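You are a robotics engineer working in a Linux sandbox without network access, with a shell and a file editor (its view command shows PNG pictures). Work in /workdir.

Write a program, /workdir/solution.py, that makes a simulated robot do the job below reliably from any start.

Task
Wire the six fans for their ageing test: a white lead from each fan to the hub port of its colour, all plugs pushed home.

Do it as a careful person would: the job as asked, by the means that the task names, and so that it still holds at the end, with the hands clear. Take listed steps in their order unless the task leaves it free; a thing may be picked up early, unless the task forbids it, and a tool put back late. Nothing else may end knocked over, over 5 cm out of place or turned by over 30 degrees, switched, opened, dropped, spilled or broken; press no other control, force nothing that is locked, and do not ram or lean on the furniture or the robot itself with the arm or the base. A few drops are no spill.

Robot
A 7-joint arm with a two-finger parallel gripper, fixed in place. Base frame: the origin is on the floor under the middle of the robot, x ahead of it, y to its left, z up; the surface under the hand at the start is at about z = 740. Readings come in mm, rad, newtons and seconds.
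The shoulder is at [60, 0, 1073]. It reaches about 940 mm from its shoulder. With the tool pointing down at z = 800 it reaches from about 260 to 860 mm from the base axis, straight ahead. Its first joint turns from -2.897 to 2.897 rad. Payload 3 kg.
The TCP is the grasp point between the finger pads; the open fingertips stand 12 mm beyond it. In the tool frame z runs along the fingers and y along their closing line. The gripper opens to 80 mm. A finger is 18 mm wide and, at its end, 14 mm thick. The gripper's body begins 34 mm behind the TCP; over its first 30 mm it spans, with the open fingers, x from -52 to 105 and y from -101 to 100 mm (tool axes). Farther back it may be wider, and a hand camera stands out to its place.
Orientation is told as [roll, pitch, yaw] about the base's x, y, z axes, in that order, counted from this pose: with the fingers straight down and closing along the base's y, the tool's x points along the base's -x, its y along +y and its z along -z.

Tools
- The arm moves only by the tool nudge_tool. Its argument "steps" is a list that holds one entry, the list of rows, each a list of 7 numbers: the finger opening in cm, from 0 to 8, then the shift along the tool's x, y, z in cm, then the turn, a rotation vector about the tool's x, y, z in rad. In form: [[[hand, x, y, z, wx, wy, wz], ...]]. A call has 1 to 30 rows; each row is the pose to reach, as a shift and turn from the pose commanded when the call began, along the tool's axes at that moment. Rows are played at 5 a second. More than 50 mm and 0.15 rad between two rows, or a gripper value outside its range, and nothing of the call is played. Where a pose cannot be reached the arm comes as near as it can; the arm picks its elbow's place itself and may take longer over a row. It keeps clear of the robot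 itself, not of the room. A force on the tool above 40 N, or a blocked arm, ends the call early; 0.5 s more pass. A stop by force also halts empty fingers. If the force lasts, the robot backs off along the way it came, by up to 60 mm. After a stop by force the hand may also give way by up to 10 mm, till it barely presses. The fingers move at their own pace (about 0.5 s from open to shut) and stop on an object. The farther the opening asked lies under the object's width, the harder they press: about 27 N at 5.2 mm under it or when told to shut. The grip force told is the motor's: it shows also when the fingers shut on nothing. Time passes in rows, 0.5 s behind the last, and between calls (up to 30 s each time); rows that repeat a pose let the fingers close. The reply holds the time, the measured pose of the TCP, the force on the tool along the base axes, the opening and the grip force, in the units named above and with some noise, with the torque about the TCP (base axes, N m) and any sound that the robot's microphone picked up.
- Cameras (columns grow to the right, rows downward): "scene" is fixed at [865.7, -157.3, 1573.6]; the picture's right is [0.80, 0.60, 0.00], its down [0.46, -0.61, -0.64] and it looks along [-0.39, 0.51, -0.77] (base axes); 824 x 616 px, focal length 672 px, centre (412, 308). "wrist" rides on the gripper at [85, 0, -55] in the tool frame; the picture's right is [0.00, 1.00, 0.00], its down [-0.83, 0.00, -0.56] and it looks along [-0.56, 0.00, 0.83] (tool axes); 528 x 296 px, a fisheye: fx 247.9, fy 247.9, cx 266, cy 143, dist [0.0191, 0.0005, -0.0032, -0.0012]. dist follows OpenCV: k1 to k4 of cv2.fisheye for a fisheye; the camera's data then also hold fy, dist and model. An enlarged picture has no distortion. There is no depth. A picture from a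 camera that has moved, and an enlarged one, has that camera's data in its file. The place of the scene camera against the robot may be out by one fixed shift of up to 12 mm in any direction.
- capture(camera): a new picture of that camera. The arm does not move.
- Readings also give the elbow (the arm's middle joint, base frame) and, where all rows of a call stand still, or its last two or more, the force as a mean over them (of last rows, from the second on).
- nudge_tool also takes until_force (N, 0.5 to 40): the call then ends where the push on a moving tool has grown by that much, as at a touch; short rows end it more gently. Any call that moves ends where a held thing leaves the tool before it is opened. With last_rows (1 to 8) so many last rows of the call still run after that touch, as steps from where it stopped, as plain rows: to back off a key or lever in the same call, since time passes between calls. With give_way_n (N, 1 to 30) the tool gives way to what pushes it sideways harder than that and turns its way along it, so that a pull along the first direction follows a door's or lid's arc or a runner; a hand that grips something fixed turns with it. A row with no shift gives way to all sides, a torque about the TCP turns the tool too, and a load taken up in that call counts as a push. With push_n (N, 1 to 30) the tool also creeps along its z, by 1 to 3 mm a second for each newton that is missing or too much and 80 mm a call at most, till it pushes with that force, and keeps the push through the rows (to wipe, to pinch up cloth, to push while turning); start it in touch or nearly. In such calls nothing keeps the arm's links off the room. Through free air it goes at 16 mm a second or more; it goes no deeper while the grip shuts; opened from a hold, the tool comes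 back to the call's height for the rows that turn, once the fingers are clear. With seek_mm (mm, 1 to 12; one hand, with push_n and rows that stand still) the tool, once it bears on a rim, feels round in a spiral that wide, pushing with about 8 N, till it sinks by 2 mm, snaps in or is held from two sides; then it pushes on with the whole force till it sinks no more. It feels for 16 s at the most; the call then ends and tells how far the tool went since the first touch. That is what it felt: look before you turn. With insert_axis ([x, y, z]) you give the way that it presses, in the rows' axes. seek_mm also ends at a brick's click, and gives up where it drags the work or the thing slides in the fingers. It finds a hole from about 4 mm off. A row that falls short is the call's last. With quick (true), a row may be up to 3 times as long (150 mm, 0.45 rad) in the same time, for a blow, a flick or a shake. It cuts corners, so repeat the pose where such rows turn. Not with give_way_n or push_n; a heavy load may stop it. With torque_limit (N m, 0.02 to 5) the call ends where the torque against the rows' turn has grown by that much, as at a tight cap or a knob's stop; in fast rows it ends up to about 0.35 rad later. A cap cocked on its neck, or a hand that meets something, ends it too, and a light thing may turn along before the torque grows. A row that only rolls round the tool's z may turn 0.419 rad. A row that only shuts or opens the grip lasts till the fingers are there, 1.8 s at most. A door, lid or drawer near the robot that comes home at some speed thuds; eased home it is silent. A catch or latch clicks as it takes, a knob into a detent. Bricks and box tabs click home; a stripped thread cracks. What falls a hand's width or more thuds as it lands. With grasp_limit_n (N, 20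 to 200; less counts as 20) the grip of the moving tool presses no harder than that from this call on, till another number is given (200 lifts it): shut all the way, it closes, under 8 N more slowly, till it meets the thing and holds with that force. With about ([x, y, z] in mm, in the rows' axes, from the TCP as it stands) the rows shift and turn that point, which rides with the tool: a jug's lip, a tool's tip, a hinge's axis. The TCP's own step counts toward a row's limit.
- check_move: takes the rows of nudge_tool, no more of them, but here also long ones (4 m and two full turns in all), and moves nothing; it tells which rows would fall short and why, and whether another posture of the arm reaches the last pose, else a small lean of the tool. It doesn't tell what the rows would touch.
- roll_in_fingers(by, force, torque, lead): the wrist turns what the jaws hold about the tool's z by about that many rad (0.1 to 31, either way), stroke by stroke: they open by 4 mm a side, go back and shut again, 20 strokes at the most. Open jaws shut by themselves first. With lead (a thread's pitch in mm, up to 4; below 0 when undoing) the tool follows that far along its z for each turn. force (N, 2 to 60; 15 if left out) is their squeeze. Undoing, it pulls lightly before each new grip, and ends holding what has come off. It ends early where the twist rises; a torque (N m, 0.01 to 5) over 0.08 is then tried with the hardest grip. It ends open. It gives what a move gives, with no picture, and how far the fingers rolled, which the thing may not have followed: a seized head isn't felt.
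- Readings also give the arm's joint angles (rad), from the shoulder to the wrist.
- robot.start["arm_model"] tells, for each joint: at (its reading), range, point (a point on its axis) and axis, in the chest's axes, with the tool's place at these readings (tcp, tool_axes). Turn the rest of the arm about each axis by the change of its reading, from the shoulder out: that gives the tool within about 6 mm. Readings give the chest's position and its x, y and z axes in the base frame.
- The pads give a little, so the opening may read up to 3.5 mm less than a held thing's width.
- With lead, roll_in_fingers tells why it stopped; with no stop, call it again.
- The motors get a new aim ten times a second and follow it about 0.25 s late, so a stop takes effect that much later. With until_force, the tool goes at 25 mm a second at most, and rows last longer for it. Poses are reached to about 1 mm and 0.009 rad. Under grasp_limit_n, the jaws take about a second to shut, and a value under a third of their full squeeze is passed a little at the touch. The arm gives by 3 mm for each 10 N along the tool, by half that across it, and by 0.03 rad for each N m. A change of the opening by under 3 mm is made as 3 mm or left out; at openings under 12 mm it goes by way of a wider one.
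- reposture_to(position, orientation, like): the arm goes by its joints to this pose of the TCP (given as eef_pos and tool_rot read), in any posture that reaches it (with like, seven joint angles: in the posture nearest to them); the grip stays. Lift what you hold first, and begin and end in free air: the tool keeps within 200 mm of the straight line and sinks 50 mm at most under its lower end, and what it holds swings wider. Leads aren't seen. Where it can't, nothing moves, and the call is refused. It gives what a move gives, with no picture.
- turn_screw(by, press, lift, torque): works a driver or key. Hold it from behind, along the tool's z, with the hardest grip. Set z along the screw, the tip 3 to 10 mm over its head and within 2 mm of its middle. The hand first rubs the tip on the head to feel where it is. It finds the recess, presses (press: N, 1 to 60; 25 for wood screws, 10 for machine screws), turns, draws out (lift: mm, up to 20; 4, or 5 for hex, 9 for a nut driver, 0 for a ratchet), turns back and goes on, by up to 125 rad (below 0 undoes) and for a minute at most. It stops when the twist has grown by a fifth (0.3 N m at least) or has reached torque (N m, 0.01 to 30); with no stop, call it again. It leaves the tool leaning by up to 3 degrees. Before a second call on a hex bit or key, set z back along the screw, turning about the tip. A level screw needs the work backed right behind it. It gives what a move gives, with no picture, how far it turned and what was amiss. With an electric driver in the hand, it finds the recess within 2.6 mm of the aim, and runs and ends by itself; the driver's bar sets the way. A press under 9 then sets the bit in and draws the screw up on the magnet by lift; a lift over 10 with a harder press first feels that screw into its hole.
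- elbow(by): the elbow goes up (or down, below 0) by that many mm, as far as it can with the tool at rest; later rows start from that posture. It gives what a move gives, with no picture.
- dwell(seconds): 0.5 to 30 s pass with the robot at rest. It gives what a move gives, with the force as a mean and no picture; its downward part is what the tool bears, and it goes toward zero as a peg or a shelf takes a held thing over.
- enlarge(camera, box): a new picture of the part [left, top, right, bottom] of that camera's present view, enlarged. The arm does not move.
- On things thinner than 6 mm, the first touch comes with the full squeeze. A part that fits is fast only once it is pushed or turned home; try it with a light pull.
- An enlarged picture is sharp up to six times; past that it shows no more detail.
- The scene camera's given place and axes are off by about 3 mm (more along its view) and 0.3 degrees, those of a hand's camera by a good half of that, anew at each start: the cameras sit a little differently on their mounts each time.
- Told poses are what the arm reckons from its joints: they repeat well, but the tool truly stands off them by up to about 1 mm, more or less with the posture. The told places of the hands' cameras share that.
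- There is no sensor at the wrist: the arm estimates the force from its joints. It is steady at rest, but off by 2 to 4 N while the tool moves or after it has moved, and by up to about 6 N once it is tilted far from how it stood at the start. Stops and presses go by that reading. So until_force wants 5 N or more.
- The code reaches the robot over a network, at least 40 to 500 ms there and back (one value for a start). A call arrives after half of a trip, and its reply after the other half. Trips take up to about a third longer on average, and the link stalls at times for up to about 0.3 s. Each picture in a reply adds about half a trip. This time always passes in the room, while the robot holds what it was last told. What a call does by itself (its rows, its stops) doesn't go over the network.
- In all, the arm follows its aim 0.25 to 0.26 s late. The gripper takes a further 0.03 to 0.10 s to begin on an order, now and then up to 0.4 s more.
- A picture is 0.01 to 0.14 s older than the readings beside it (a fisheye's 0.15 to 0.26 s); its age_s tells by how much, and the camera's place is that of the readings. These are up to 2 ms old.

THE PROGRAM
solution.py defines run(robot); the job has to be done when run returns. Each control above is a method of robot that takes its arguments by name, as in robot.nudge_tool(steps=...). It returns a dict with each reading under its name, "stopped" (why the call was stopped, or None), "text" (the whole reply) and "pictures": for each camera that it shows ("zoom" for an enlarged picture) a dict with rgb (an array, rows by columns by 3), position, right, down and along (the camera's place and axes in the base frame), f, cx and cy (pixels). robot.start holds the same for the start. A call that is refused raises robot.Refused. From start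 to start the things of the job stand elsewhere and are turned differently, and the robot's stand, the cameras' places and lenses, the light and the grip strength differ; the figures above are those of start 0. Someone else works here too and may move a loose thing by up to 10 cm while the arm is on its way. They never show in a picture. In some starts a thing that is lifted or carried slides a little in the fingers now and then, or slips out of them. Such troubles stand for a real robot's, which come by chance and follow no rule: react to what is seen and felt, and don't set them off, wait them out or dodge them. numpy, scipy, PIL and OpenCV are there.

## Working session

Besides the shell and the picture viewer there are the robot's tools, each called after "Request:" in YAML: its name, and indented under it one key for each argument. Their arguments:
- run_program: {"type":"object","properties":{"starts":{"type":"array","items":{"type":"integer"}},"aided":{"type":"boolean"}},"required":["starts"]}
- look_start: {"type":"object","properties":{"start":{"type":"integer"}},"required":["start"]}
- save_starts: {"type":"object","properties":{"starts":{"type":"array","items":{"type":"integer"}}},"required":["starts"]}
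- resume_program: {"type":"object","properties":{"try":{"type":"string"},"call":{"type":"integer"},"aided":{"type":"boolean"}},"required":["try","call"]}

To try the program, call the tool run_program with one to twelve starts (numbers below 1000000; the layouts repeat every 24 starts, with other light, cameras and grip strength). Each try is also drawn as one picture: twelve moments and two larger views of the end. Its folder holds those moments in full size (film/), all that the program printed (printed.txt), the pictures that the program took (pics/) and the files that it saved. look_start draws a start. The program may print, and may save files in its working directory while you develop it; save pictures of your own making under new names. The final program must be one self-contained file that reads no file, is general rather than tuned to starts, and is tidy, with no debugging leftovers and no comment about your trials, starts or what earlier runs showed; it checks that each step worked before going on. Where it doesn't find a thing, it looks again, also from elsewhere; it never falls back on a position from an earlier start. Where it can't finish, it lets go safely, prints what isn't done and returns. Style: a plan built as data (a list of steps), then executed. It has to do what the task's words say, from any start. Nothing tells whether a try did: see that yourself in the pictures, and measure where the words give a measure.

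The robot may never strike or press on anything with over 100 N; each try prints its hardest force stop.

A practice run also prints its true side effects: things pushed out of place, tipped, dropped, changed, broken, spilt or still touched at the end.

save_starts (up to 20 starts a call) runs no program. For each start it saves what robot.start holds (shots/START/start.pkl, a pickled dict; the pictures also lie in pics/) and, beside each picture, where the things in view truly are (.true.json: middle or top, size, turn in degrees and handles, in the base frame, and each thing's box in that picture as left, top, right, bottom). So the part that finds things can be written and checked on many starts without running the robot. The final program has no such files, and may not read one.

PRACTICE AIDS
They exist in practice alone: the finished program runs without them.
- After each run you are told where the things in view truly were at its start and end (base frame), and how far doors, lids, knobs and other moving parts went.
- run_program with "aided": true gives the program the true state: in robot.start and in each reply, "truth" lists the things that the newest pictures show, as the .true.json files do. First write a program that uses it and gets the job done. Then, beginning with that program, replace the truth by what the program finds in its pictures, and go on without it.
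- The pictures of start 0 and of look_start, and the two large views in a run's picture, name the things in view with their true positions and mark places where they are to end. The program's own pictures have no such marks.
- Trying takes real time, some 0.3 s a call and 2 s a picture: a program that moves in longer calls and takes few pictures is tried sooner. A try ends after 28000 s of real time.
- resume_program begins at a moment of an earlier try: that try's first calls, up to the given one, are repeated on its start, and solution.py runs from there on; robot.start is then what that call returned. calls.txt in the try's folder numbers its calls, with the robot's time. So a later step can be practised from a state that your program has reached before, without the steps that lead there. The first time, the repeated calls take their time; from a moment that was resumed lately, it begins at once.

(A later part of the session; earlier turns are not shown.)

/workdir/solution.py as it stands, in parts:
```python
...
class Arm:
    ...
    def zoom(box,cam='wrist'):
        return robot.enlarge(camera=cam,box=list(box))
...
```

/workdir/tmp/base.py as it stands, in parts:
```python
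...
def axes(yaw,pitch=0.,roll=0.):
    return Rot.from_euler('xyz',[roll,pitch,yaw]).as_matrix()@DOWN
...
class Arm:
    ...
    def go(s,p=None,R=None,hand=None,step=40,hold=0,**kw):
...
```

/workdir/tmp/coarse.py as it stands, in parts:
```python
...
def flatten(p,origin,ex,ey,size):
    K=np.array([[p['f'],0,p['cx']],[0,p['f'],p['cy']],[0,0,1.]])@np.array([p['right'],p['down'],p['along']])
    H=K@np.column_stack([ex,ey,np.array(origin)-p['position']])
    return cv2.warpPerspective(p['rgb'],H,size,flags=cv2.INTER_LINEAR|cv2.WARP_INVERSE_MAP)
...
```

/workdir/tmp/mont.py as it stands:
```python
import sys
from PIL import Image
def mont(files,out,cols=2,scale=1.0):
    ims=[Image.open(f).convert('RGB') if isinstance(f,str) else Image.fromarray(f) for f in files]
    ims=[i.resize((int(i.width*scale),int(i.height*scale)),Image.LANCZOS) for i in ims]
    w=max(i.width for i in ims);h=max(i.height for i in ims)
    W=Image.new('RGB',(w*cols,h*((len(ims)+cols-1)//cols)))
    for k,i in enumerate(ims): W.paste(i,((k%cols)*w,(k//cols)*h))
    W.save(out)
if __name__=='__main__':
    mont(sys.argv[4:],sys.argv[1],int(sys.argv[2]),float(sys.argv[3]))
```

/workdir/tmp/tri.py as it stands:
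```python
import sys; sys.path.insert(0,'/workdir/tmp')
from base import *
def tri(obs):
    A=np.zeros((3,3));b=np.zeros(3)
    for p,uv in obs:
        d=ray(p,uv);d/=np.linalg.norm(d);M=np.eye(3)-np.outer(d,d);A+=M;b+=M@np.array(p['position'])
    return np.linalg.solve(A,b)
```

```bash
cd /workdir; grep -v -e "^{'name" -e chest -e elbow -e joint runs/005_start4/printed.txt; python3 tmp/mont.py tmp/a.png 4 0.62 $(ls runs/005_start4/pics/*.png | tail -n +3)
```

```text
go [482.1 391.7 813.5] err [ 0.2  0.  -0.5] [0.001 0.004 0.001] F [0.7, -1.0, -0.2] w 30.1 0.1 None t 2.0 real 0.8 []
go [482.1 391.7 765.5] err [0.2 0.  1. ] [-0.    -0.004 -0.002] F [-1.4, 0.3, -0.3] w 30.1 0.0 None t 3.5 real 0.5 []
go [482.1 391.7 753.5] err [ 0.4 -0.2 -0.8] [-0.    -0.004 -0.002] F [-1.4, -0.4, 0.5] w 30.1 0.0 None t 4.6 real 0.5 []
go [482.1 391.7 753.5] err [-0.2  0.   0.6] [ 0.002  0.004 -0.002] F [-0.9, -0.3, -0.6] w 15.4 30.7 None t 6.4 real 1.2 []
time_s: 6.4
eef_pos: [481.9, 391.7, 754.1]
tool_rot: [0.004, 0.001, 0.906]
ft_force: [-0.9, -0.3, -0.6]
mean force: [-0.93, -0.28, -0.33]
ft_torque: [0.13, -0.05, -0.11]
gripper_width: 15.4
grasp_force: 30.7
go [482.1 391.7 798.5] err [-0.7 -0.4 -0.4] [ 0.    -0.003  0.006] F [-0.8, -0.6, -1.8] w 15.4 31.3 None t 8.2 real 2.2 []
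go [501.5 391.9 790. ] err [-0.1  0.2 -0.8] [-0.001  0.004 -0.003] F [0.5, -1.4, -0.6] w 15.4 30.9 None t 9.3 real 2.0 []
go [508.6 398.9 790. ] err [0.2 0.3 0.6] [-0.002  0.002 -0.001] F [0.9, -1.8, -1.7] w 15.4 30.2 None t 10.2 real 1.4 []
go [521.4 411.6 790. ] err [-8.8 -9.1  1. ] [-0.002  0.002 -0.001] F [-1.1, -3.2, -1.0] w 15.4 31.0 stopped in row 6: the force on the tool changed by as much as was asked; the commanded pose now lies on the row's line, as far along as the tool got t 12.8 real 2.0 []
time_s: 12.8
eef_pos: [512.6, 402.5, 791.0]
tool_rot: [0.0, 0.003, 0.784]
ft_force: [-1.1, -3.2, -1.0]
ft_torque: [0.2, -0.15, -0.16]
gripper_width: 15.4
grasp_force: 31.0
stopped in row 6: the force on the tool changed by as much as was asked; the commanded pose now lies on the row's line, as far along as the tool got
time_s: 18.3
eef_pos: [517.9, 410.3, 791.3]
tool_rot: [-0.003, 0.033, 0.789]
ft_force: [-1.5, -3.5, 1.1]
mean force: [-7.5, -9.24, 1.56]
ft_torque: [0.23, 0.13, 0.0]
gripper_width: 15.4
grasp_force: 31.2
the tool went since the first touch: [5.5, 7.5, 0.6]
heard: snap
stopped in row 10: it sank and bears again, or is held from two sides; the commanded pose is now the measured one
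[-15.41883798   1.53979469  10.3       ]
go [517.9 410.3 791.3] err [ 0.4  0.1 -0.5] [0. 0. 0.] F [0.0, -1.1, 1.1] w 24.3 0.0 None t 20.6 real 1.2 []
go [518.3 410.4 840.8] err [-0.5  0.2 -0.7] [0. 0. 0.] F [-0.5, -1.1, -0.3] w 24.3 0.0 None t 21.7 real 0.5 []
[-15.27889952   1.823374    59.1       ]
```

View /workdir/tmp/a.png

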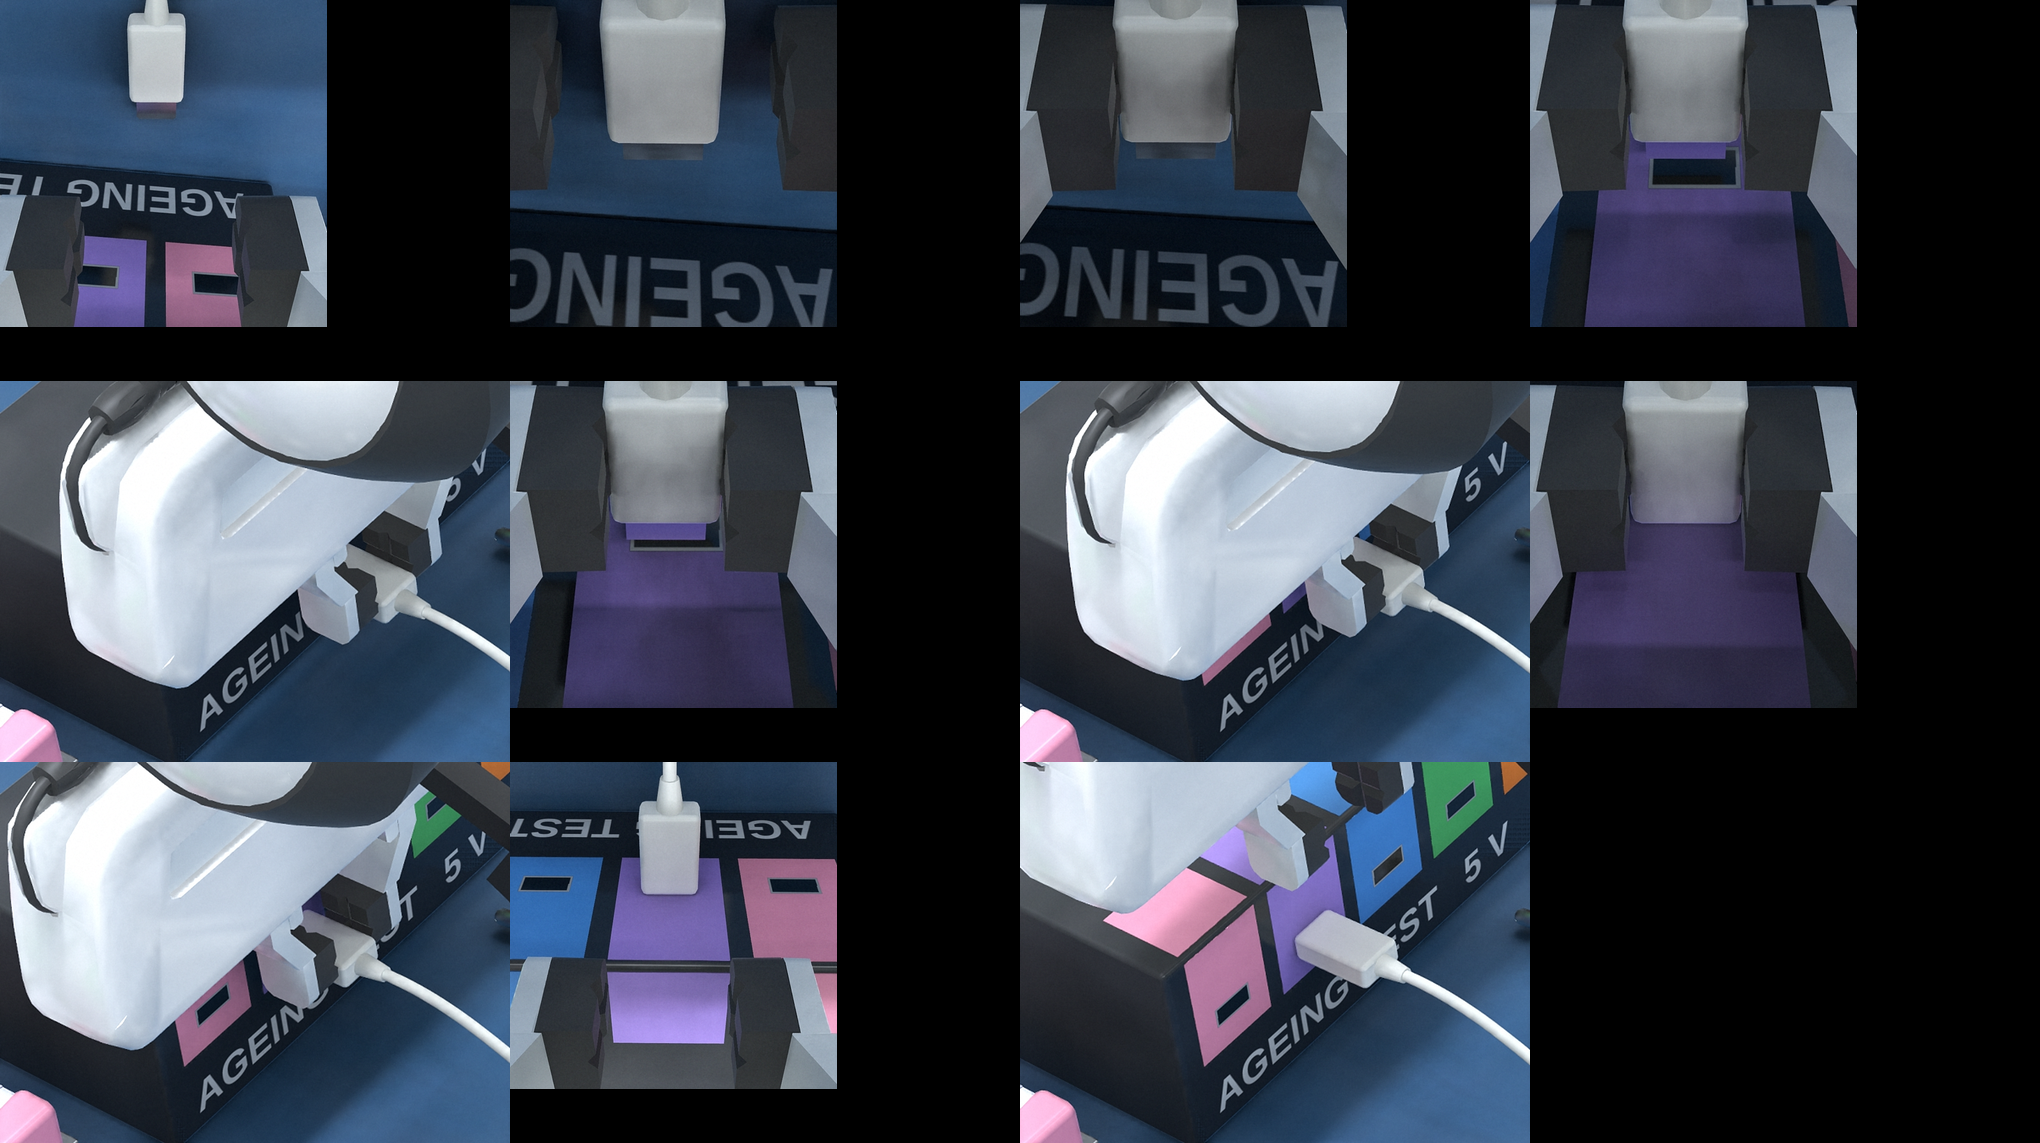

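```bash
cd /workdir; cat tmp/base.py > solution.py; cat >> solution.py <<'EOF'
def run(robot):
    A=Arm(robot);S=robot.start['pictures']['scene'];C=np.array(S['position'])
    def proj(P):
        d=P-C;return np.array([d@S['right'],d@S['down']])/(d@S['along'])*S['f']+[S['cx'],S['cy']]
    P=np.array([480,230,1060.]);a=np.arctan2(*(P-C)[1::-1])
    for yaw,h in ((a-np.pi/2,16),(a-np.pi,16),(a,40)):
        A.go(P,axes(yaw),hand=h);A.go(P,axes(yaw))
        c=proj(P+[0,0,45]);robot.enlarge(camera='scene',box=[int(c[0]-120),max(0,int(c[1]-90)),int(c[0]+120),int(c[1]+90)])
        print('POSE',json.dumps([A.p.tolist(),A.R.tolist()]))
    az=np.radians(45)
    A.go([400,350,900],axes(az))
    for tilt in (0,10,20):
      for z in (753,791):
        lo,hi=760,920
        for k in range(6):
            r=(lo+hi)/2
            p=np.array([60+r*np.cos(az),r*np.sin(az),z]);R=axes(az,-np.radians(tilt))
            d=A.R.T@(p-A.p);w=Rot.from_matrix(A.R.T@R).as_rotvec()
            t=robot.check_move(steps=[[[4.,*map(float,d/10),*map(float,w)]]])
            if k<2 and z==753 and tilt==0:print(r,t)
            if 'short' in t['text'] and 'no row' not in t['text']:hi=r
            else:lo=r
        print(tilt,z,lo,hi,np.linalg.norm(p+R@[88,0,-207]-[60,0,1073]))
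EOF
```

```text
(no output)
```

Request:
run_program:
  starts: [11]
  aided: true

```text
start 11: the program ran to its end; ended at 18 s after 46 calls; force stops 0; side effects: none; picture: runs/006_start11/film.png
truly, at the start (base frame, mm): test lead middle [191.0, 505.0, 742.0]; flat plug middle [233.0, 641.0, 744.0], turned -34.0 degrees; round plug middle [303.0, 594.0, 745.0], turned -34.0 degrees; test lead middle [266.0, 303.0, 741.0]; flat plug middle [372.0, 399.0, 744.0], turned -65.0 degrees; round plug middle [407.0, 324.0, 745.0], turned -70.0 degrees; test lead middle [348.0, 322.0, 742.0]; flat plug middle [448.0, 424.0, 744.0], turned -61.0 degrees; round plug middle [488.0, 350.0, 745.0], turned -61.0 degrees; test lead middle [521.0, 253.0, 743.0]; flat plug middle [592.0, 378.0, 744.0], turned -47.0 degrees; round plug middle [648.0, 314.0, 745.0], turned -46.0 degrees; test lead middle [506.0, 137.0, 742.0]; flat plug middle [569.0, 262.0, 744.0], turned -55.0 degrees; round plug middle [633.0, 205.0, 745.0], turned -44.0 degrees; test lead middle [622.0, 80.0, 742.0]
truly, at the end (base frame, mm): test lead middle [191.0, 505.0, 742.0]; flat plug middle [233.0, 641.0, 744.0], turned -34.0 degrees; round plug middle [303.0, 594.0, 745.0], turned -34.0 degrees; test lead middle [266.0, 303.0, 741.0]; flat plug middle [372.0, 399.0, 744.0], turned -65.0 degrees; round plug middle [407.0, 324.0, 745.0], turned -70.0 degrees; test lead middle [348.0, 322.0, 742.0]; flat plug middle [448.0, 424.0, 744.0], turned -61.0 degrees; round plug middle [488.0, 350.0, 745.0], turned -61.0 degrees; test lead middle [521.0, 253.0, 743.0]; flat plug middle [592.0, 378.0, 744.0], turned -47.0 degrees; round plug middle [648.0, 314.0, 745.0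], turned -46.0 degrees; test lead middle [506.0, 137.0, 742.0]; flat plug middle [569.0, 262.0, 744.0], turned -55.0 degrees; round plug middle [633.0, 205.0, 745.0], turned -44.0 degrees; test lead middle [622.0, 80.0, 742.0]
plug', 'centre': [233.0, 641.0, 744.0], 'size': [16.0, 9.0, 36.0], 'yaw': -34.0, 'tilt': 90, 'foot_top_z': [740.0, 749.0]}, {'name': 'round plug', 'centre': [303.0, 594.0, 745.0], 'size': [11.0, 11.0, 36.0], 'yaw': -34.0, 'tilt': 90, 'foot_top_z': [740.0, 751.0]}, {'name': 'test lead', 'centre': [266.0, 303.0, 741.0], 'corners': [[348.0, 388.0, 744.0], [183.0, 292.0, 736.0], [205.0, 240.0, 735.0], [383.0, 315.0, 745.0]], 'top_z': 746.0}, {'name': 'flat plug', 'centre': [372.0, 399.0, 744.0], 'size': [16.0, 9.0, 36.0], 'yaw': -65.0, 'tilt': 90, 'foot_top_z': [740.0, 749.0]}, {'name': 'round plug', 'centre': [407.0, 324.0, 745.0], 'size': [11.0, 11.0, 36.0], 'yaw': -70.0, 'tilt': 90, 'foot_top_z': [739.0, 752.0]}, {'name': 'test lead', 'centre': [348.0, 322.0, 742.0], 'corners': [[425.0, 411.0, 744.0], [264.0, 308.0, 742.0], [289.0, 257.0, 742.0], [465.0, 337.0, 745.0]], 'top_z': 746.0}, {'name': 'flat plug', 'centre': [448.0, 424.0, 744.0], 'size': [16.0, 9.0, 36.0], 'yaw': -61.0, 'tilt': 90, 'foot_top_z': [740.0, 749.0]}, {'name': 'round plug', 'centre': [488.0, 350.0, 745.0], 'size': [11.0, 11.0, 36.0], 'yaw': -61.0, 'tilt': 90, 'foot_top_z': [740.0, 751.0]}, {'name': 'test lead', 'centre': [521.0, 253.0, 743.0], 'corners': [[574.0, 360.0, 744.0], [443.0, 219.0, 742.0], [479.0, 175.0, 745.0], [629.0, 296.0, 745.0]], 'top_z': 746.0}, {'name': 'flat plug', 'centre': [592.0, 378.0, 744.0], 'size': [16.0, 9.0, 36.0], 'yaw': -47.0, 'tilt': 90, 'foot_top_z': [740.0, 749.0]}, {'name': 'round plug', 'centre': [648.0, 314.0, 745.0], 'size': [11.0, 11.0, 36.0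], 'yaw': -46.0, 'tilt': 90, 'foot_top_z': [740.0, 751.0]}, {'name': 'test lead', 'centre': [506.0, 137.0, 742.0], 'corners': [[614.0, 186.0, 745.0], [547.0, 247.0, 744.0], [433.0, 95.0, 742.0], [472.0, 54.0, 742.0]], 'top_z': 746.0}, {'name': 'flat plug', 'centre': [569.0, 262.0, 744.0], 'size': [16.0, 9.0, 36.0], 'yaw': -55.0, 'tilt': 90, 'foot_top_z': [740.0, 749.0]}, {'name': 'round plug', 'centre': [633.0, 205.0, 745.0], 'size': [11.0, 11.0, 36.0], 'yaw': -44.0, 'tilt': 90, 'foot_top_z': [740.0, 751.0]}, {'name': 'test lead', 'centre': [622.0, 80.0, 742.0], 'corners': [[674.0, 186.0, 744.0], [545.0, 45.0, 742.0], [582.0, 2.0, 742.0], [732.0, 124.0, 745.0]], 'top_z': 746.0}], 'pictures': {}}
0 753 800.0 802.5 723.3804324143694
0 791 805.0 807.5 723.3984033711989
10 753 832.5 835.0 721.955012173196
10 791 837.5 840.0 720.9705913625951
20 753 857.5 860.0 720.9951974597656
20 791 865.0 867.5 723.6256393645381
```

```bash
cd /workdir; cut -c1-420 runs/006_start11/printed.txt | sed -n 11,12p; python3 - <<'EOF'
import sys,glob; sys.path.insert(0,'/workdir/tmp')
from coarse import *
from mont import mont
from PIL import Image
poses=[json.loads(l[5:]) for l in open('/workdir/runs/006_start11/printed.txt') if l.startswith('POSE')]
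ims=[]
for f,(P,R),k in zip(sorted(glob.glob('/workdir/runs/006_start11/pics/*zoom.png')),poses,(0,1,1)):
    p=json.load(open(f[:-3]+'json'));p['rgb']=np.array(Image.open(f).convert('RGB'));P=np.array(P);R=np.array(R)
    s=.4;im=flatten(p,P-130*R[:,k]-130*R[:,2],s*R[:,k],s*R[:,2],(650,400))
    for g in range(-120,130,20):
        x=int((g+130)/s);im[:,x]=im[:,x]*.6+np.array([100,0,0]);cv2.putText(im,str(g),(x+2,395),0,.35,(255,255,0))
        if g<30: im[x]=im[x]*.6+np.array([100,0,0]);cv2.putText(im,str(g),(2,x-2),0,.35,(255,255,0))
    ims.append(im)
mont(ims,'/workdir/tmp/a.png',2,1.2)
EOF
```

```text
840.0 {'stopped': None, 'text': 'would fall short: row 1 (row 1: the arm is stretched; short by 43.0 mm and 0.0 rad; no clear posture reaches the last pose from here)', 'would fall short': 'row 1 (row 1: the arm is stretched; short by 43.0 mm and 0.0 rad; no clear posture reaches the last pose from here)', 'truth': [{'name': 'test lead', 'centre': [191.0, 505.0, 742.0], 'corners': [[288.0, 572.0, 745.0], [218.0, 619.
800.0 {'stopped': None, 'text': 'every row is in reach', 'every row is in reach': '', 'truth': [{'name': 'test lead', 'centre': [191.0, 505.0, 742.0], 'corners': [[288.0, 572.0, 745.0], [218.0, 619.0, 744.0], [124.0, 453.0, 742.0], [169.0, 420.0, 742.0]], 'top_z': 746.0}, {'name': 'flat plug', 'centre': [233.0, 641.0, 744.0], 'size': [16.0, 9.0, 36.0], 'yaw': -34.0, 'tilt': 90, 'foot_top_z': [740.0, 749.0]}, {'name':
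```

View /workdir/tmp/a.png

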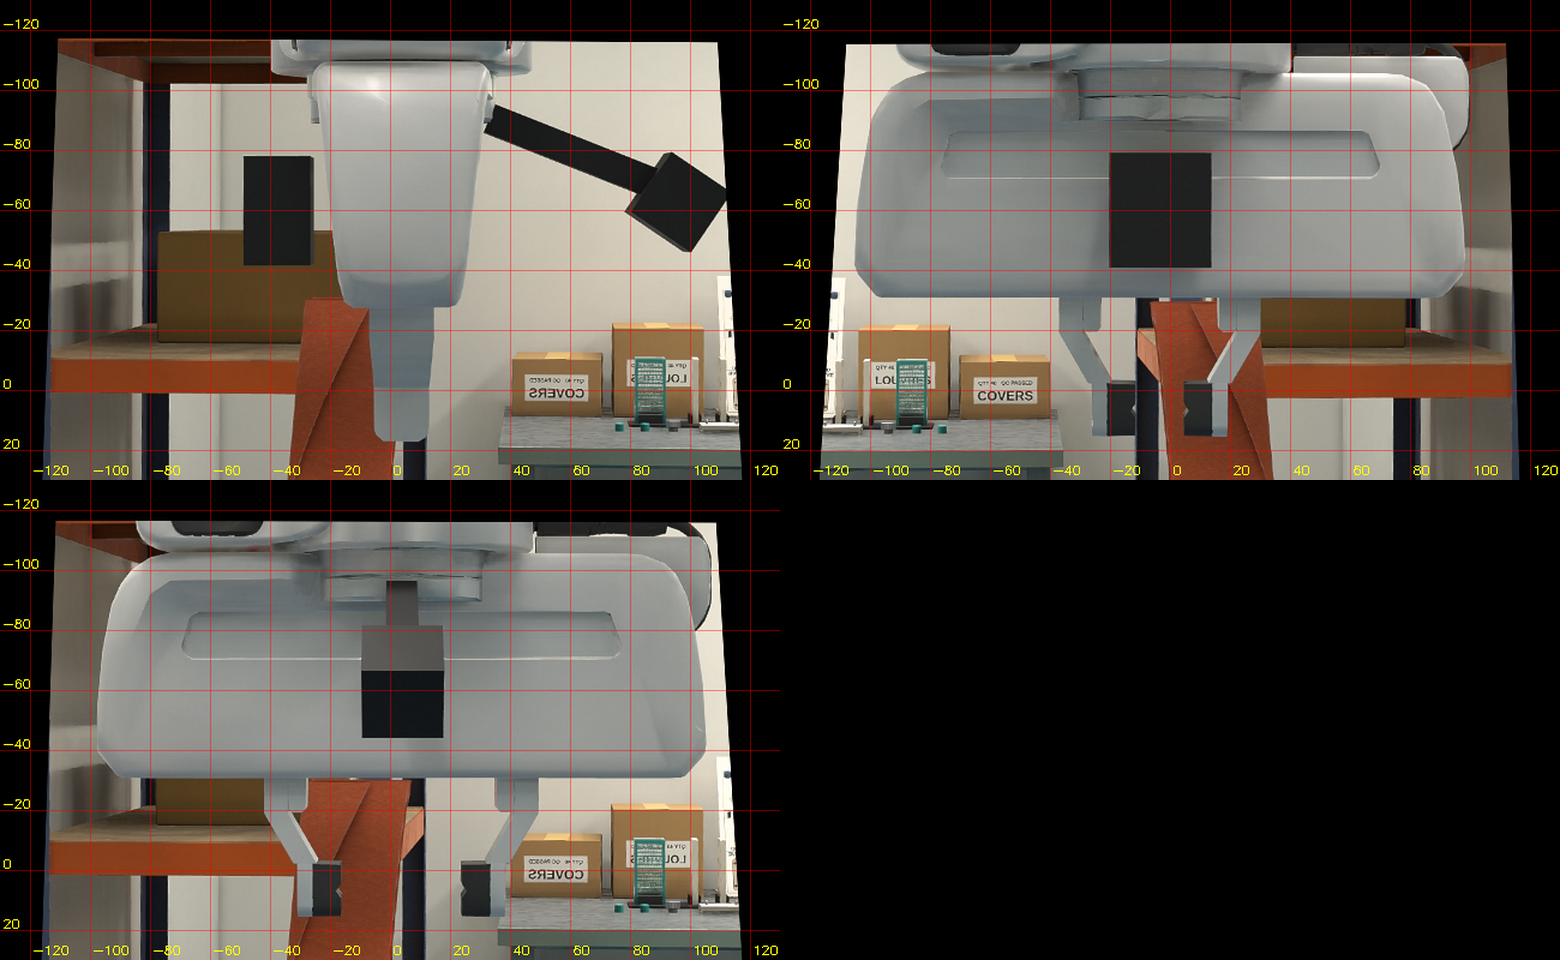

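```bash
cd /workdir; mkdir -p src; cat > src/a_head.py <<'EOF'
"""Wire six fans to the hub ports of their colours.

Lengths are in mm. The rig's frame has its origin on the table under the middle of the hub's
front, x into the sockets, y along the row and z up. A plug's frame has its origin in the middle
of its white body and x toward its metal tip.
"""
import itertools
from collections import namedtuple

import cv2
import numpy as np
from scipy import ndimage
from scipy.optimize import linear_sum_assignment
from scipy.spatial.transform import Rotation

FLAT, ROUND = "flat", "round"

# The parts.
HUB_HEIGHT, HUB_HALF_WIDTH, PORT_PITCH, SOCKET_HEIGHT = 70.0, 113.0, 36.0, 42.0
BODY_HALF, TIP_LENGTH, BOOT_LENGTH = 13.0, 9.0, 10.0
PLUG_WIDTH = {FLAT: 16.0, ROUND: 11.0}
PLUG_HEIGHT = {FLAT: 9.0, ROUND: 11.0}
CABLE_RADIUS, CABLE_LENGTH = 1.8, 420.0

# The robot.
NOMINAL_TABLE = 740.0
SHOULDER = np.array([60.0, 0.0, 1073.0])
WRIST_IN_TOOL = np.array([0.0, 0.0, -207.0])
WRIST_OFFSET, ARM_REACH = 88.0, 706.0
CAMERA_IN_TOOL, CAMERA_LEAN = np.array([85.0, 0.0, -55.0]), 0.598
FINGER_TIP, FINGER_HALF, FINGER_THICK = 12.0, 9.0, 14.5
TOOL_DOWN = np.diag([-1.0, 1.0, -1.0])
UP = np.array([0.0, 0.0, 1.0])


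class Trouble(Exception):
    """A step did not have the result that it should have."""


# ---------------------------------------------------------------- geometry

def turn(yaw=0.0, pitch=0.0, roll=0.0):
    return Rotation.from_euler("xyz", [roll, pitch, yaw]).as_matrix()


def wrap(angle):
    return (angle + np.pi) % (2 * np.pi) - np.pi


def heading(angle):
    return np.stack([np.cos(angle), np.sin(angle)], -1)


def norm(vectors):
    return np.linalg.norm(vectors, axis=-1)


def lattice(*ticks):
    return np.array(list(itertools.product(*ticks)), float)


class Pose:
    """A place p with the axes in the columns of R."""

    def __init__(self, p=(0, 0, 0), R=np.eye(3)):
        self.p, self.R = np.array(p, float), np.array(R, float)

    def __call__(self, points):
        return np.asarray(points, float) @ self.R.T + self.p

    def __matmul__(self, other):
        return Pose(self(other.p), self.R @ other.R)

    @property
    def inverse(self):
        return Pose(-self.p @ self.R, self.R.T)

    @property
    def yaw(self):
        return np.arctan2(self.R[1, 0], self.R[0, 0])

    def shifted(self, shift):
        return Pose(self.p + shift, self.R)

    def nudged(self, twist):
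        """Shifted along and turned about its own axes."""
        return self @ Pose(twist[:3], Rotation.from_rotvec(twist[3:]).as_matrix())


def stretch(tool):
    """How far the wrist is from the shoulder with the tool at this pose."""
    to_flange = tool(WRIST_IN_TOOL) - SHOULDER
    along = to_flange @ tool.R[:, 2]
    return np.hypot(along, np.sqrt(to_flange @ to_flange - along ** 2) - WRIST_OFFSET)


def sample(image, xy):
    """The image's values at these [column, row] places, interpolated."""
    return ndimage.map_coordinates(image, [xy[..., 1], xy[..., 0]], order=1, mode="nearest")


class View:
    """A picture without distortion and the camera that took it."""

    def __init__(self, picture, offset=np.zeros(3)):
        self.rgb = np.ascontiguousarray(picture["rgb"])
        axes = np.column_stack([picture["right"], picture["down"], picture["along"]])
        self.eye = Pose(picture["position"] + offset, axes)
        self.f, self.centre = picture["f"], np.array([picture["cx"], picture["cy"]])

    def project(self, points):
        local = self.eye.inverse(points)
        return local[..., :2] / local[..., 2:] * self.f + self.centre

    def flatten(self, plane, scale, size):
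        """The picture laid on the plane's x (columns) and y (rows), and where it covers it."""
        lens = np.array([[self.f, 0, self.centre[0]], [0, self.f, self.centre[1]], [0, 0, 1]])
        local = self.eye.inverse @ plane
        warp = lens @ np.column_stack([local.R[:, :2] * scale, local.p])
        flags = cv2.INTER_LINEAR | cv2.WARP_INVERSE_MAP
        inner = np.pad(np.full(np.subtract(self.rgb.shape[:2], 4), 255, np.uint8), 2)
        depth = np.add.outer(warp[2, 1] * np.arange(size[1]), warp[2, 0] * np.arange(size[0]))
        covered = (cv2.warpPerspective(inner, warp, size, flags=flags) == 255) & (depth > -warp[2, 2])
        return cv2.warpPerspective(self.rgb, warp, size, flags=flags) * covered[..., None], covered

    def slide(self, point, plane_point, normal):
        """Where the line of sight through the point meets the plane."""
        sight = point - self.eye.p
        return self.eye.p + sight * ((plane_point - self.eye.p) @ normal) / (sight @ normal)

EOF
cat > src/b_arm.py <<'EOF'

# ---------------------------------------------------------------- the arm and its camera

class Arm:
    """Moves the tool between poses of the base frame and takes the wrist's pictures."""

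    def __init__(self, robot):
        self.robot = robot
        self.lens = robot.start["pictures"]["wrist"]
        self.camera_error = np.zeros(3)
        self.opening = min(80.0, robot.start["gripper_width"])
        self.read(robot.start)
        self.aim = self.pose

    def read(self, reply):
        self.reply = reply
        self.pose = Pose(reply["eef_pos"], turn(*reply["tool_rot"][::-1]) @ TOOL_DOWN)
        self.width = reply["gripper_width"]

    def play(self, poses, **options):
        """One call with a row for each pose; tells whether it ran to its end."""
        rows = []
        for pose in poses:
            step = self.aim.inverse @ pose
            rows.append([float(value) for value in
                         (self.opening / 10, *step.p / 10, *Rotation.from_matrix(step.R).as_rotvec())])
        self.read(self.robot.nudge_tool(steps=[rows], **options))
        miss = poses[-1].inverse @ self.pose
        if self.reply["stopped"] or "push_n" in options or norm(miss.p) > 10:
            self.aim = self.pose
        else:
            self.aim = poses[-1].nudged(0.15 * np.r_[miss.p, Rotation.from_matrix(miss.R).as_rotvec()])
        return not self.reply["stopped"]

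    def move(self, *goals, speed=200.0, **options):
        """Go through the goals on straight lines; tells whether nothing stopped it."""
        poses, last = [], self.aim
        for goal in goals:
            step = last.inverse @ goal
            twist = np.r_[step.p, Rotation.from_matrix(step.R).as_rotvec()]
            count = int(max(norm(twist[:3]) / (speed / 5), norm(twist[3:]) / 0.13)) + 1
            poses += [last.nudged(twist * (k + 1) / count) for k in range(count)]
            last = goal
        return all(self.play(poses[k:k + 30], **options) for k in range(0, len(poses), 30))

    def reach(self, *goals, **options):
        """As move, but the last goal has to be reached."""
        if not self.move(*goals, **options) or norm(self.pose.p - goals[-1].p) > 6:
            raise Trouble(f"the arm fell short of its goal ({self.reply['stopped']})")

    def grip(self, opening):
        self.opening = opening
        self.play([self.aim] * 2)

    def look(self, points):
        """An enlarged wrist picture that just holds these points."""
        lens = self.lens
        matrix = np.array([[lens["f"], 0, lens["cx"]], [0, lens["fy"], lens["cy"]], [0, 0, 1]])
        dist = np.array(lens["dist"], float)
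        eye = self.pose @ Pose(CAMERA_IN_TOOL, turn(pitch=-CAMERA_LEAN) @ turn(np.pi / 2))
        local = eye.inverse(points)
        wanted = local[:, :2] / local[:, 2:]
        middle, half = (wanted.min(0) + wanted.max(0)) / 2, np.ptp(wanted, axis=0).max() / 2
        aim, reach = middle, 20.0
        for _ in range(8):
            pixel = cv2.fisheye.distortPoints(aim.reshape(1, 1, 2), matrix, dist)[0, 0]
            size = np.array(lens["rgb"].shape[1::-1])
            pixel = np.clip(pixel, 8, size - 8)
            corners = np.clip(pixel + lattice((-reach, reach), (-8, 8)), 0, size)
            shown = cv2.fisheye.undistortPoints(corners[None], matrix, dist)[0]
            aim = aim + 0.7 * (middle - (shown.min(0) + shown.max(0)) / 2)
            reach = max(8.0, reach * (2 * half / np.ptp(shown, axis=0).max()) ** 0.7)
        box = [int(round(value)) for value in (*corners[0], *corners[-1])]
        picture = self.robot.enlarge(camera="wrist", box=box)["pictures"]["zoom"]
        return View(picture, self.pose.R @ self.camera_error)


def camera_pose(place, yaw, lean):
    """The tool's pose that has the camera at this place, leaning that far from straight down.

    A place that is too far off is drawn in toward the robot.
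    """
    axes = turn(yaw, CAMERA_LEAN - lean) @ TOOL_DOWN
    tool = Pose(place - axes @ CAMERA_IN_TOOL, axes)
    while stretch(tool) > ARM_REACH - 10:
        inward = (SHOULDER - tool.p) * [1, 1, 0]
        tool = tool.shifted(5 * inward / norm(inward))
    return tool

EOF
cat > src/c_rig.py <<'EOF'

# ---------------------------------------------------------------- finding the rig

def spot_hub(view, around, radius, yaws, scale):
    """The best match for the row of coloured labels on the hub's black top: score, rig pose."""
    count, pitch = int(2 * radius / scale), int(round(PORT_PITCH / scale))
    best = 0.0, None
    for yaw in yaws:
        plane = Pose(around + HUB_HEIGHT * UP, turn(yaw)) @ Pose([-radius, -radius, 0])
        rgb, covered = view.flatten(plane, scale, (count, count))
        light = np.log(rgb.astype(np.float32) + 30)
        light[~covered] = np.nan
        box = np.ones(int(24 / scale) | 1, np.float32)
        mean = cv2.sepFilter2D(light, -1, box / len(box), box / len(box))
        red, green, blue = cv2.split(mean)
        value, tint = np.maximum(np.maximum(red, green), blue), (red - green) + 1j * (green - blue)
        behind = int(round(32 / scale))
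        contrast = np.minimum(value[:, :-behind] - value[:, behind:], 1.2)
        change = np.minimum(abs(tint[pitch:] - tint[:-pitch]), 0.8)[:, :-behind]
        rows = count - 5 * pitch
        score = np.nan_to_num(np.min([contrast[k * pitch:][:rows] for k in range(6)], 0)
                              * np.mean([change[k * pitch:][:rows] for k in range(5)], 0))
        row, column = np.unravel_index(score.argmax(), score.shape)
        if score[row, column] > best[0]:
            origin = [column * scale - 16, row * scale + 2.5 * PORT_PITCH, -HUB_HEIGHT]
            best = score[row, column], plane @ Pose(origin)
    return best

EOF
cat > tmp/lib.py <<'EOF'
import glob,json,pickle,time,sys,os
sys.path.insert(0,'/workdir/tmp')
from PIL import Image
from mont import mont
for _f in sorted(glob.glob('/workdir/src/[a-y]_*.py')): exec(compile(open(_f).read(),_f,'exec'))
def pic(f):
    p=json.load(open(f[:-3]+'json'));p['rgb']=np.array(Image.open(f).convert('RGB'));p['position']=np.array(p['position']);return p
EOF
python3 - <<'EOF'
exec(open('/workdir/tmp/lib.py').read())
old=pickle.load(open('/workdir/tmp/rigs.pkl','rb'))
for i in range(24):
    s=pickle.load(open(f'/workdir/shots/{i}/start.pkl','rb'));t=time.time()
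    V=View(s['pictures']['scene'])
    sc,rig=spot_hub(V,np.array([500,0,740.]),900,np.radians(np.arange(-100,101,4)),4.)
    t=time.time()-t
    pts=V.project(rig(lattice((-20,100),(-130,130),(0,70))));cv2.fillConvexPoly(V.rgb,cv2.convexHull(pts.astype(np.int32)),(60,100,150))
    s2,_=spot_hub(V,np.array([500,0,740.]),900,np.radians(np.arange(-100,101,4)),4.)
    print(i,round(sc,2),round(s2,2),rig.p.round()[:2],round(np.degrees(rig.yaw)),(rig.p[:2]-old[i][0]).round(),round(t,1))
EOF
```

```text
0 0.37 0.09 [634. 443.] 44 [-0.  1.] 1.2
1 0.4 0.09 [ 565. -538.] -44 [ 1. -1.] 1.1
2 0.47 0.09 [ 616. -126.] 0 [1. 2.] 0.6
3 0.27 0.11 [ 528. -558.] -44 [ 2. -1.] 0.6
4 0.39 0.07 [559. 388.] 44 [-1.  2.] 0.6
5 0.41 0.09 [676. 417.] 44 [3. 3.] 0.6
6 0.27 0.07 [570. 388.] 44 [-1.  1.] 0.9
7 0.4 0.08 [466. 409.] 44 [2. 2.] 0.8
8 0.45 0.09 [495. 454.] 44 [0. 0.] 0.8
9 0.37 0.17 [581. 532.] 44 [2. 3.] 0.8
10 0.46 0.08 [612. 483.] 44 [-1.  2.] 0.9
11 0.38 0.06 [596. 418.] 44 [ 0. -1.] 0.8
12 0.43 0.07 [564. 521.] 44 [2. 2.] 0.8
13 0.32 0.1 [495. 593.] 44 [3. 2.] 0.8
14 0.48 0.08 [ 344. -530.] -44 [-1. -2.] 0.8
15 0.42 0.08 [530. 487.] 44 [3. 1.] 0.8
16 0.43 0.08 [720. -22.] 0 [-0.  2.] 0.8
17 0.4 0.06 [541. 343.] 44 [-1.  2.] 0.8
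18 0.14 0.06 [ 712. -162.] 0 [ -3. -38.] 0.8
19 0.37 0.11 [603. 492.] 44 [1. 1.] 0.8
20 0.22 0.08 [ 672. -134.] 0 [ 2. -3.] 0.8
21 0.3 0.06 [ 676. -138.] 0 [3. 1.] 0.6
22 0.3 0.11 [573. 379.] 44 [-2.  0.] 0.6
23 0.26 0.13 [525. 555.] 44 [1. 2.] 1.0
```

```bash
cd /workdir; cat src/[a-c]_*.py > solution.py; cat >> solution.py <<'EOF'
import pickle
def run(robot):
    arm=Arm(robot);data={'truth':robot.start.get('truth')}
    def go(p):
        ok=arm.move(p);arm.play([arm.aim]);print(ok,(arm.pose.p-p.p).round(1),end=';')
    def look(name,pts):
        v=arm.look(pts);data.setdefault(name,[]).append(dict(rgb=v.rgb,position=v.eye.p,right=v.eye.R[:,0],down=v.eye.R[:,1],along=v.eye.R[:,2],f=v.f,cx=v.centre[0],cy=v.centre[1],p=arm.pose.p,R=arm.pose.R,w=arm.width));return v
    sc,rig=spot_hub(View(robot.start['pictures']['scene']),np.array([500,0,740.]),900,np.radians(np.arange(-100,101,4)),4.)
    go(camera_pose(rig([-200,0,480]),rig.yaw,0.1))
    v=look('over',rig(lattice((-70,110),(-190,190),(70,))))
    sc,rig=spot_hub(v,rig.p,200,rig.yaw+np.radians(np.arange(-8,8.1,1)),2.)
    data['rig']=(rig.p,rig.R)
    look('pads',arm.pose(lattice((-10,10),(-56,56),(-8,14))))
    for x in (-290,-70):
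        for y in (-405,-135,135,405):
            look('survey',rig(lattice((x-115,x+115),(y-140,y+140),(0,))))
    for y in (-240,0,240):
        go(camera_pose(rig([-120,y,175]),rig.yaw,CAMERA_LEAN))
        look('sock',rig(lattice((0,),(y-135,y+135),(42,))))
    T=[t for t in data['truth'] if 'plug' in t['name']]
    for t in T[2:6]:
        c=np.array(t['centre'])
        go(camera_pose(c+160*UP,rig.yaw,CAMERA_LEAN))
        look('close',c+lattice((-60,60),(-60,60),(0,))@rig.R.T)
    pickle.dump(data,open('data.pkl','wb'))
EOF
```

```text
(no output)
```

Request:
run_program:
  starts: [8,18]
  aided: true

```text
start 8: the program ran to its end; ended at 23 s after 33 calls; force stops 0; side effects: none; picture: runs/007_start8/film.png
truly, at the start (base frame, mm): test lead middle [121.0, 491.0, 742.0]; flat plug middle [141.0, 632.0, 744.0], turned -25.0 degrees; round plug middle [217.0, 596.0, 745.0], turned -26.0 degrees; test lead middle [180.0, 387.0, 742.0]; flat plug middle [284.0, 485.0, 744.0], turned -64.0 degrees; round plug middle [321.0, 409.0, 745.0], turned -64.0 degrees; test lead middle [315.0, 317.0, 745.0]; flat plug middle [353.0, 453.0, 744.0], turned -37.0 degrees; round plug middle [421.0, 403.0, 745.0], turned -37.0 degrees; test lead middle [312.0, 323.0, 742.0]; flat plug middle [402.0, 434.0, 744.0], turned -56.0 degrees; round plug middle [449.0, 364.0, 745.0], turned -56.0 degrees; test lead middle [467.0, 259.0, 742.0]; flat plug middle [569.0, 359.0, 744.0], turned -63.0 degrees; round plug middle [608.0, 284.0, 745.0], turned -63.0 degrees; test lead middle [518.0, 102.0, 742.0]
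truly, at the end (base frame, mm): test lead middle [121.0, 491.0, 742.0]; flat plug middle [141.0, 632.0, 744.0], turned -25.0 degrees; round plug middle [217.0, 596.0, 745.0], turned -26.0 degrees; test lead middle [180.0, 387.0, 742.0]; flat plug middle [284.0, 485.0, 744.0], turned -64.0 degrees; round plug middle [321.0, 409.0, 745.0], turned -64.0 degrees; test lead middle [315.0, 317.0, 745.0]; flat plug middle [353.0, 453.0, 744.0], turned -37.0 degrees; round plug middle [421.0, 403.0, 745.0], turned -37.0 degrees; test lead middle [312.0, 323.0, 742.0]; flat plug middle [402.0, 434.0, 744.0], turned -56.0 degrees; round plug middle [449.0, 364.0, 745.0], turned -56.0 degrees; test lead middle [467.0, 259.0, 742.0]; flat plug middle [569.0, 359.0, 744.0], turned -63.0 degrees; round plug middle [608.0, 284.0, 745.0], turned -63.0 degrees; test lead middle [518.0, 102.0, 742.0]
True [ 0.2 -0.3 -0.8];True [-0.5 -0.7  0.2];True [0.3 0.  0.2];True [ 0.4 -0.1  0.5];True [ 0.1 -0.5 -0.3];True [0.3 0.7 0.3];True [-0.   0.4  0.4];True [0.4 0.6 0.3];

start 18: the program ran to its end; ended at 26 s after 33 calls; force stops 0; side effects: none; picture: runs/007_start18/film.png
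truly, at the start (base frame, mm): test lead middle [470.0, 236.0, 742.0]; flat plug middle [612.0, 233.0, 744.0], turned -108.0 degrees; round plug middle [586.0, 153.0, 745.0], turned -108.0 degrees; test lead middle [479.0, 80.0, 742.0]; flat plug middle [617.0, 115.0, 744.0], turned -93.0 degrees; round plug middle [614.0, 31.0, 745.0], turned -93.0 degrees; test lead middle [541.0, -102.0, 742.0]; flat plug middle [655.0, -16.0, 744.0], turned -70.0 degrees; round plug middle [684.0, -95.0, 745.0], turned -70.0 degrees; test lead middle [486.0, -83.0, 743.0]; flat plug middle [628.0, -65.0, 745.0], turned -102.0 degrees; round plug middle [612.0, -147.0, 745.0], turned -101.0 degrees; test lead middle [499.0, -301.0, 742.0]; flat plug middle [609.0, -210.0, 744.0], turned -67.0 degrees; round plug middle [641.0, -287.0, 745.0], turned -67.0 degrees; test lead middle [486.0, -482.0, 742.0]
truly, at the end (base frame, mm): test lead middle [470.0, 236.0, 742.0]; flat plug middle [612.0, 233.0, 744.0], turned -108.0 degrees; round plug middle [586.0, 153.0, 745.0], turned -108.0 degrees; test lead middle [479.0, 80.0, 742.0]; flat plug middle [617.0, 115.0, 744.0], turned -93.0 degrees; round plug middle [614.0, 31.0, 745.0], turned -93.0 degrees; test lead middle [541.0, -102.0, 742.0]; flat plug middle [655.0, -16.0, 744.0], turned -70.0 degrees; round plug middle [684.0, -95.0, 745.0], turned -70.0 degrees; test lead middle [486.0, -83.0, 743.0]; flat plug middle [628.0, -65.0, 745.0], turned -102.0 degrees; round plug middle [612.0, -147.0, 745.0], turned -101.0 degrees; test lead middle [499.0, -301.0, 742.0]; flat plug middle [609.0, -210.0, 744.0], turned -67.0 degrees; round plug middle [641.0, -287.0, 745.0], turned -67.0 degrees; test lead middle [486.0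, -482.0, 742.0]
True [ 0.2 -0.1 -0.2];True [ 0.  -0.2 -0.1];True [0.7 0.1 0.2];True [-0.2  0.2  0.7];True [ 0.4 -0.  -0.4];True [ 0.1 -0.1  0.5];True [-0.5 -0.1 -0.1];True [-0.2 -0.2  0.5];
```

```bash
cd /workdir; ls -l --time-style=full-iso runs/007*/data.pkl runs/007*/solution.py solution.py; python3 - <<'EOF'
exec(open('/workdir/tmp/lib.py').read())
ims=[];small=[]
for s in (8,18):
    d=pickle.load(open(f'runs/007_start{s}/data.pkl','rb'));rig=Pose(*d['rig']);print(rig.p,np.degrees(rig.yaw),[p['f'] for p in d['survey']])
    plane=rig@Pose([-410,-550,2]);M=np.zeros((2200,920,3),np.uint8)
    for p in d['survey']:
        im,c=View(p).flatten(plane,.5,(920,2200));M[c]=im[c]
    ims.append(M.transpose(1,0,2)[::-1,::-1].copy())
    small+=[p['rgb'] for p in d['over']+d['pads']+d['sock'][:2]+d['close'][2:3]]
mont(ims,'tmp/a.png',1,.8);mont(small,'tmp/b.png',5,.65)
EOF
```

```text
-rw-r--r-- 1 agent agent 14228051 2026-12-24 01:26:42.259898891 +0000 runs/007_start18/data.pkl
-rw-r--r-- 1 agent agent    11682 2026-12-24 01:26:14.440521649 +0000 runs/007_start18/solution.py
-rw-r--r-- 1 agent agent 14228051 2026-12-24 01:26:40.035898991 +0000 runs/007_start8/data.pkl
-rw-r--r-- 1 agent agent    11682 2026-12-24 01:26:14.228446625 +0000 runs/007_start8/solution.py
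-rw-r--r-- 1 agent agent    11682 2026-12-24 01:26:01.536155196 +0000 solution.py
[499.43939614 455.52975926 740.        ] 45.0 [827.3, 852.1, 860.7, 826.6, 862.1, 893.7, 905.6, 865.8]
[ 724.55664935 -130.21430263  740.        ] -1.0 [838.1, 860.7, 850.7, 827.3, 882.9, 907.2, 892.2, 861.4]
```

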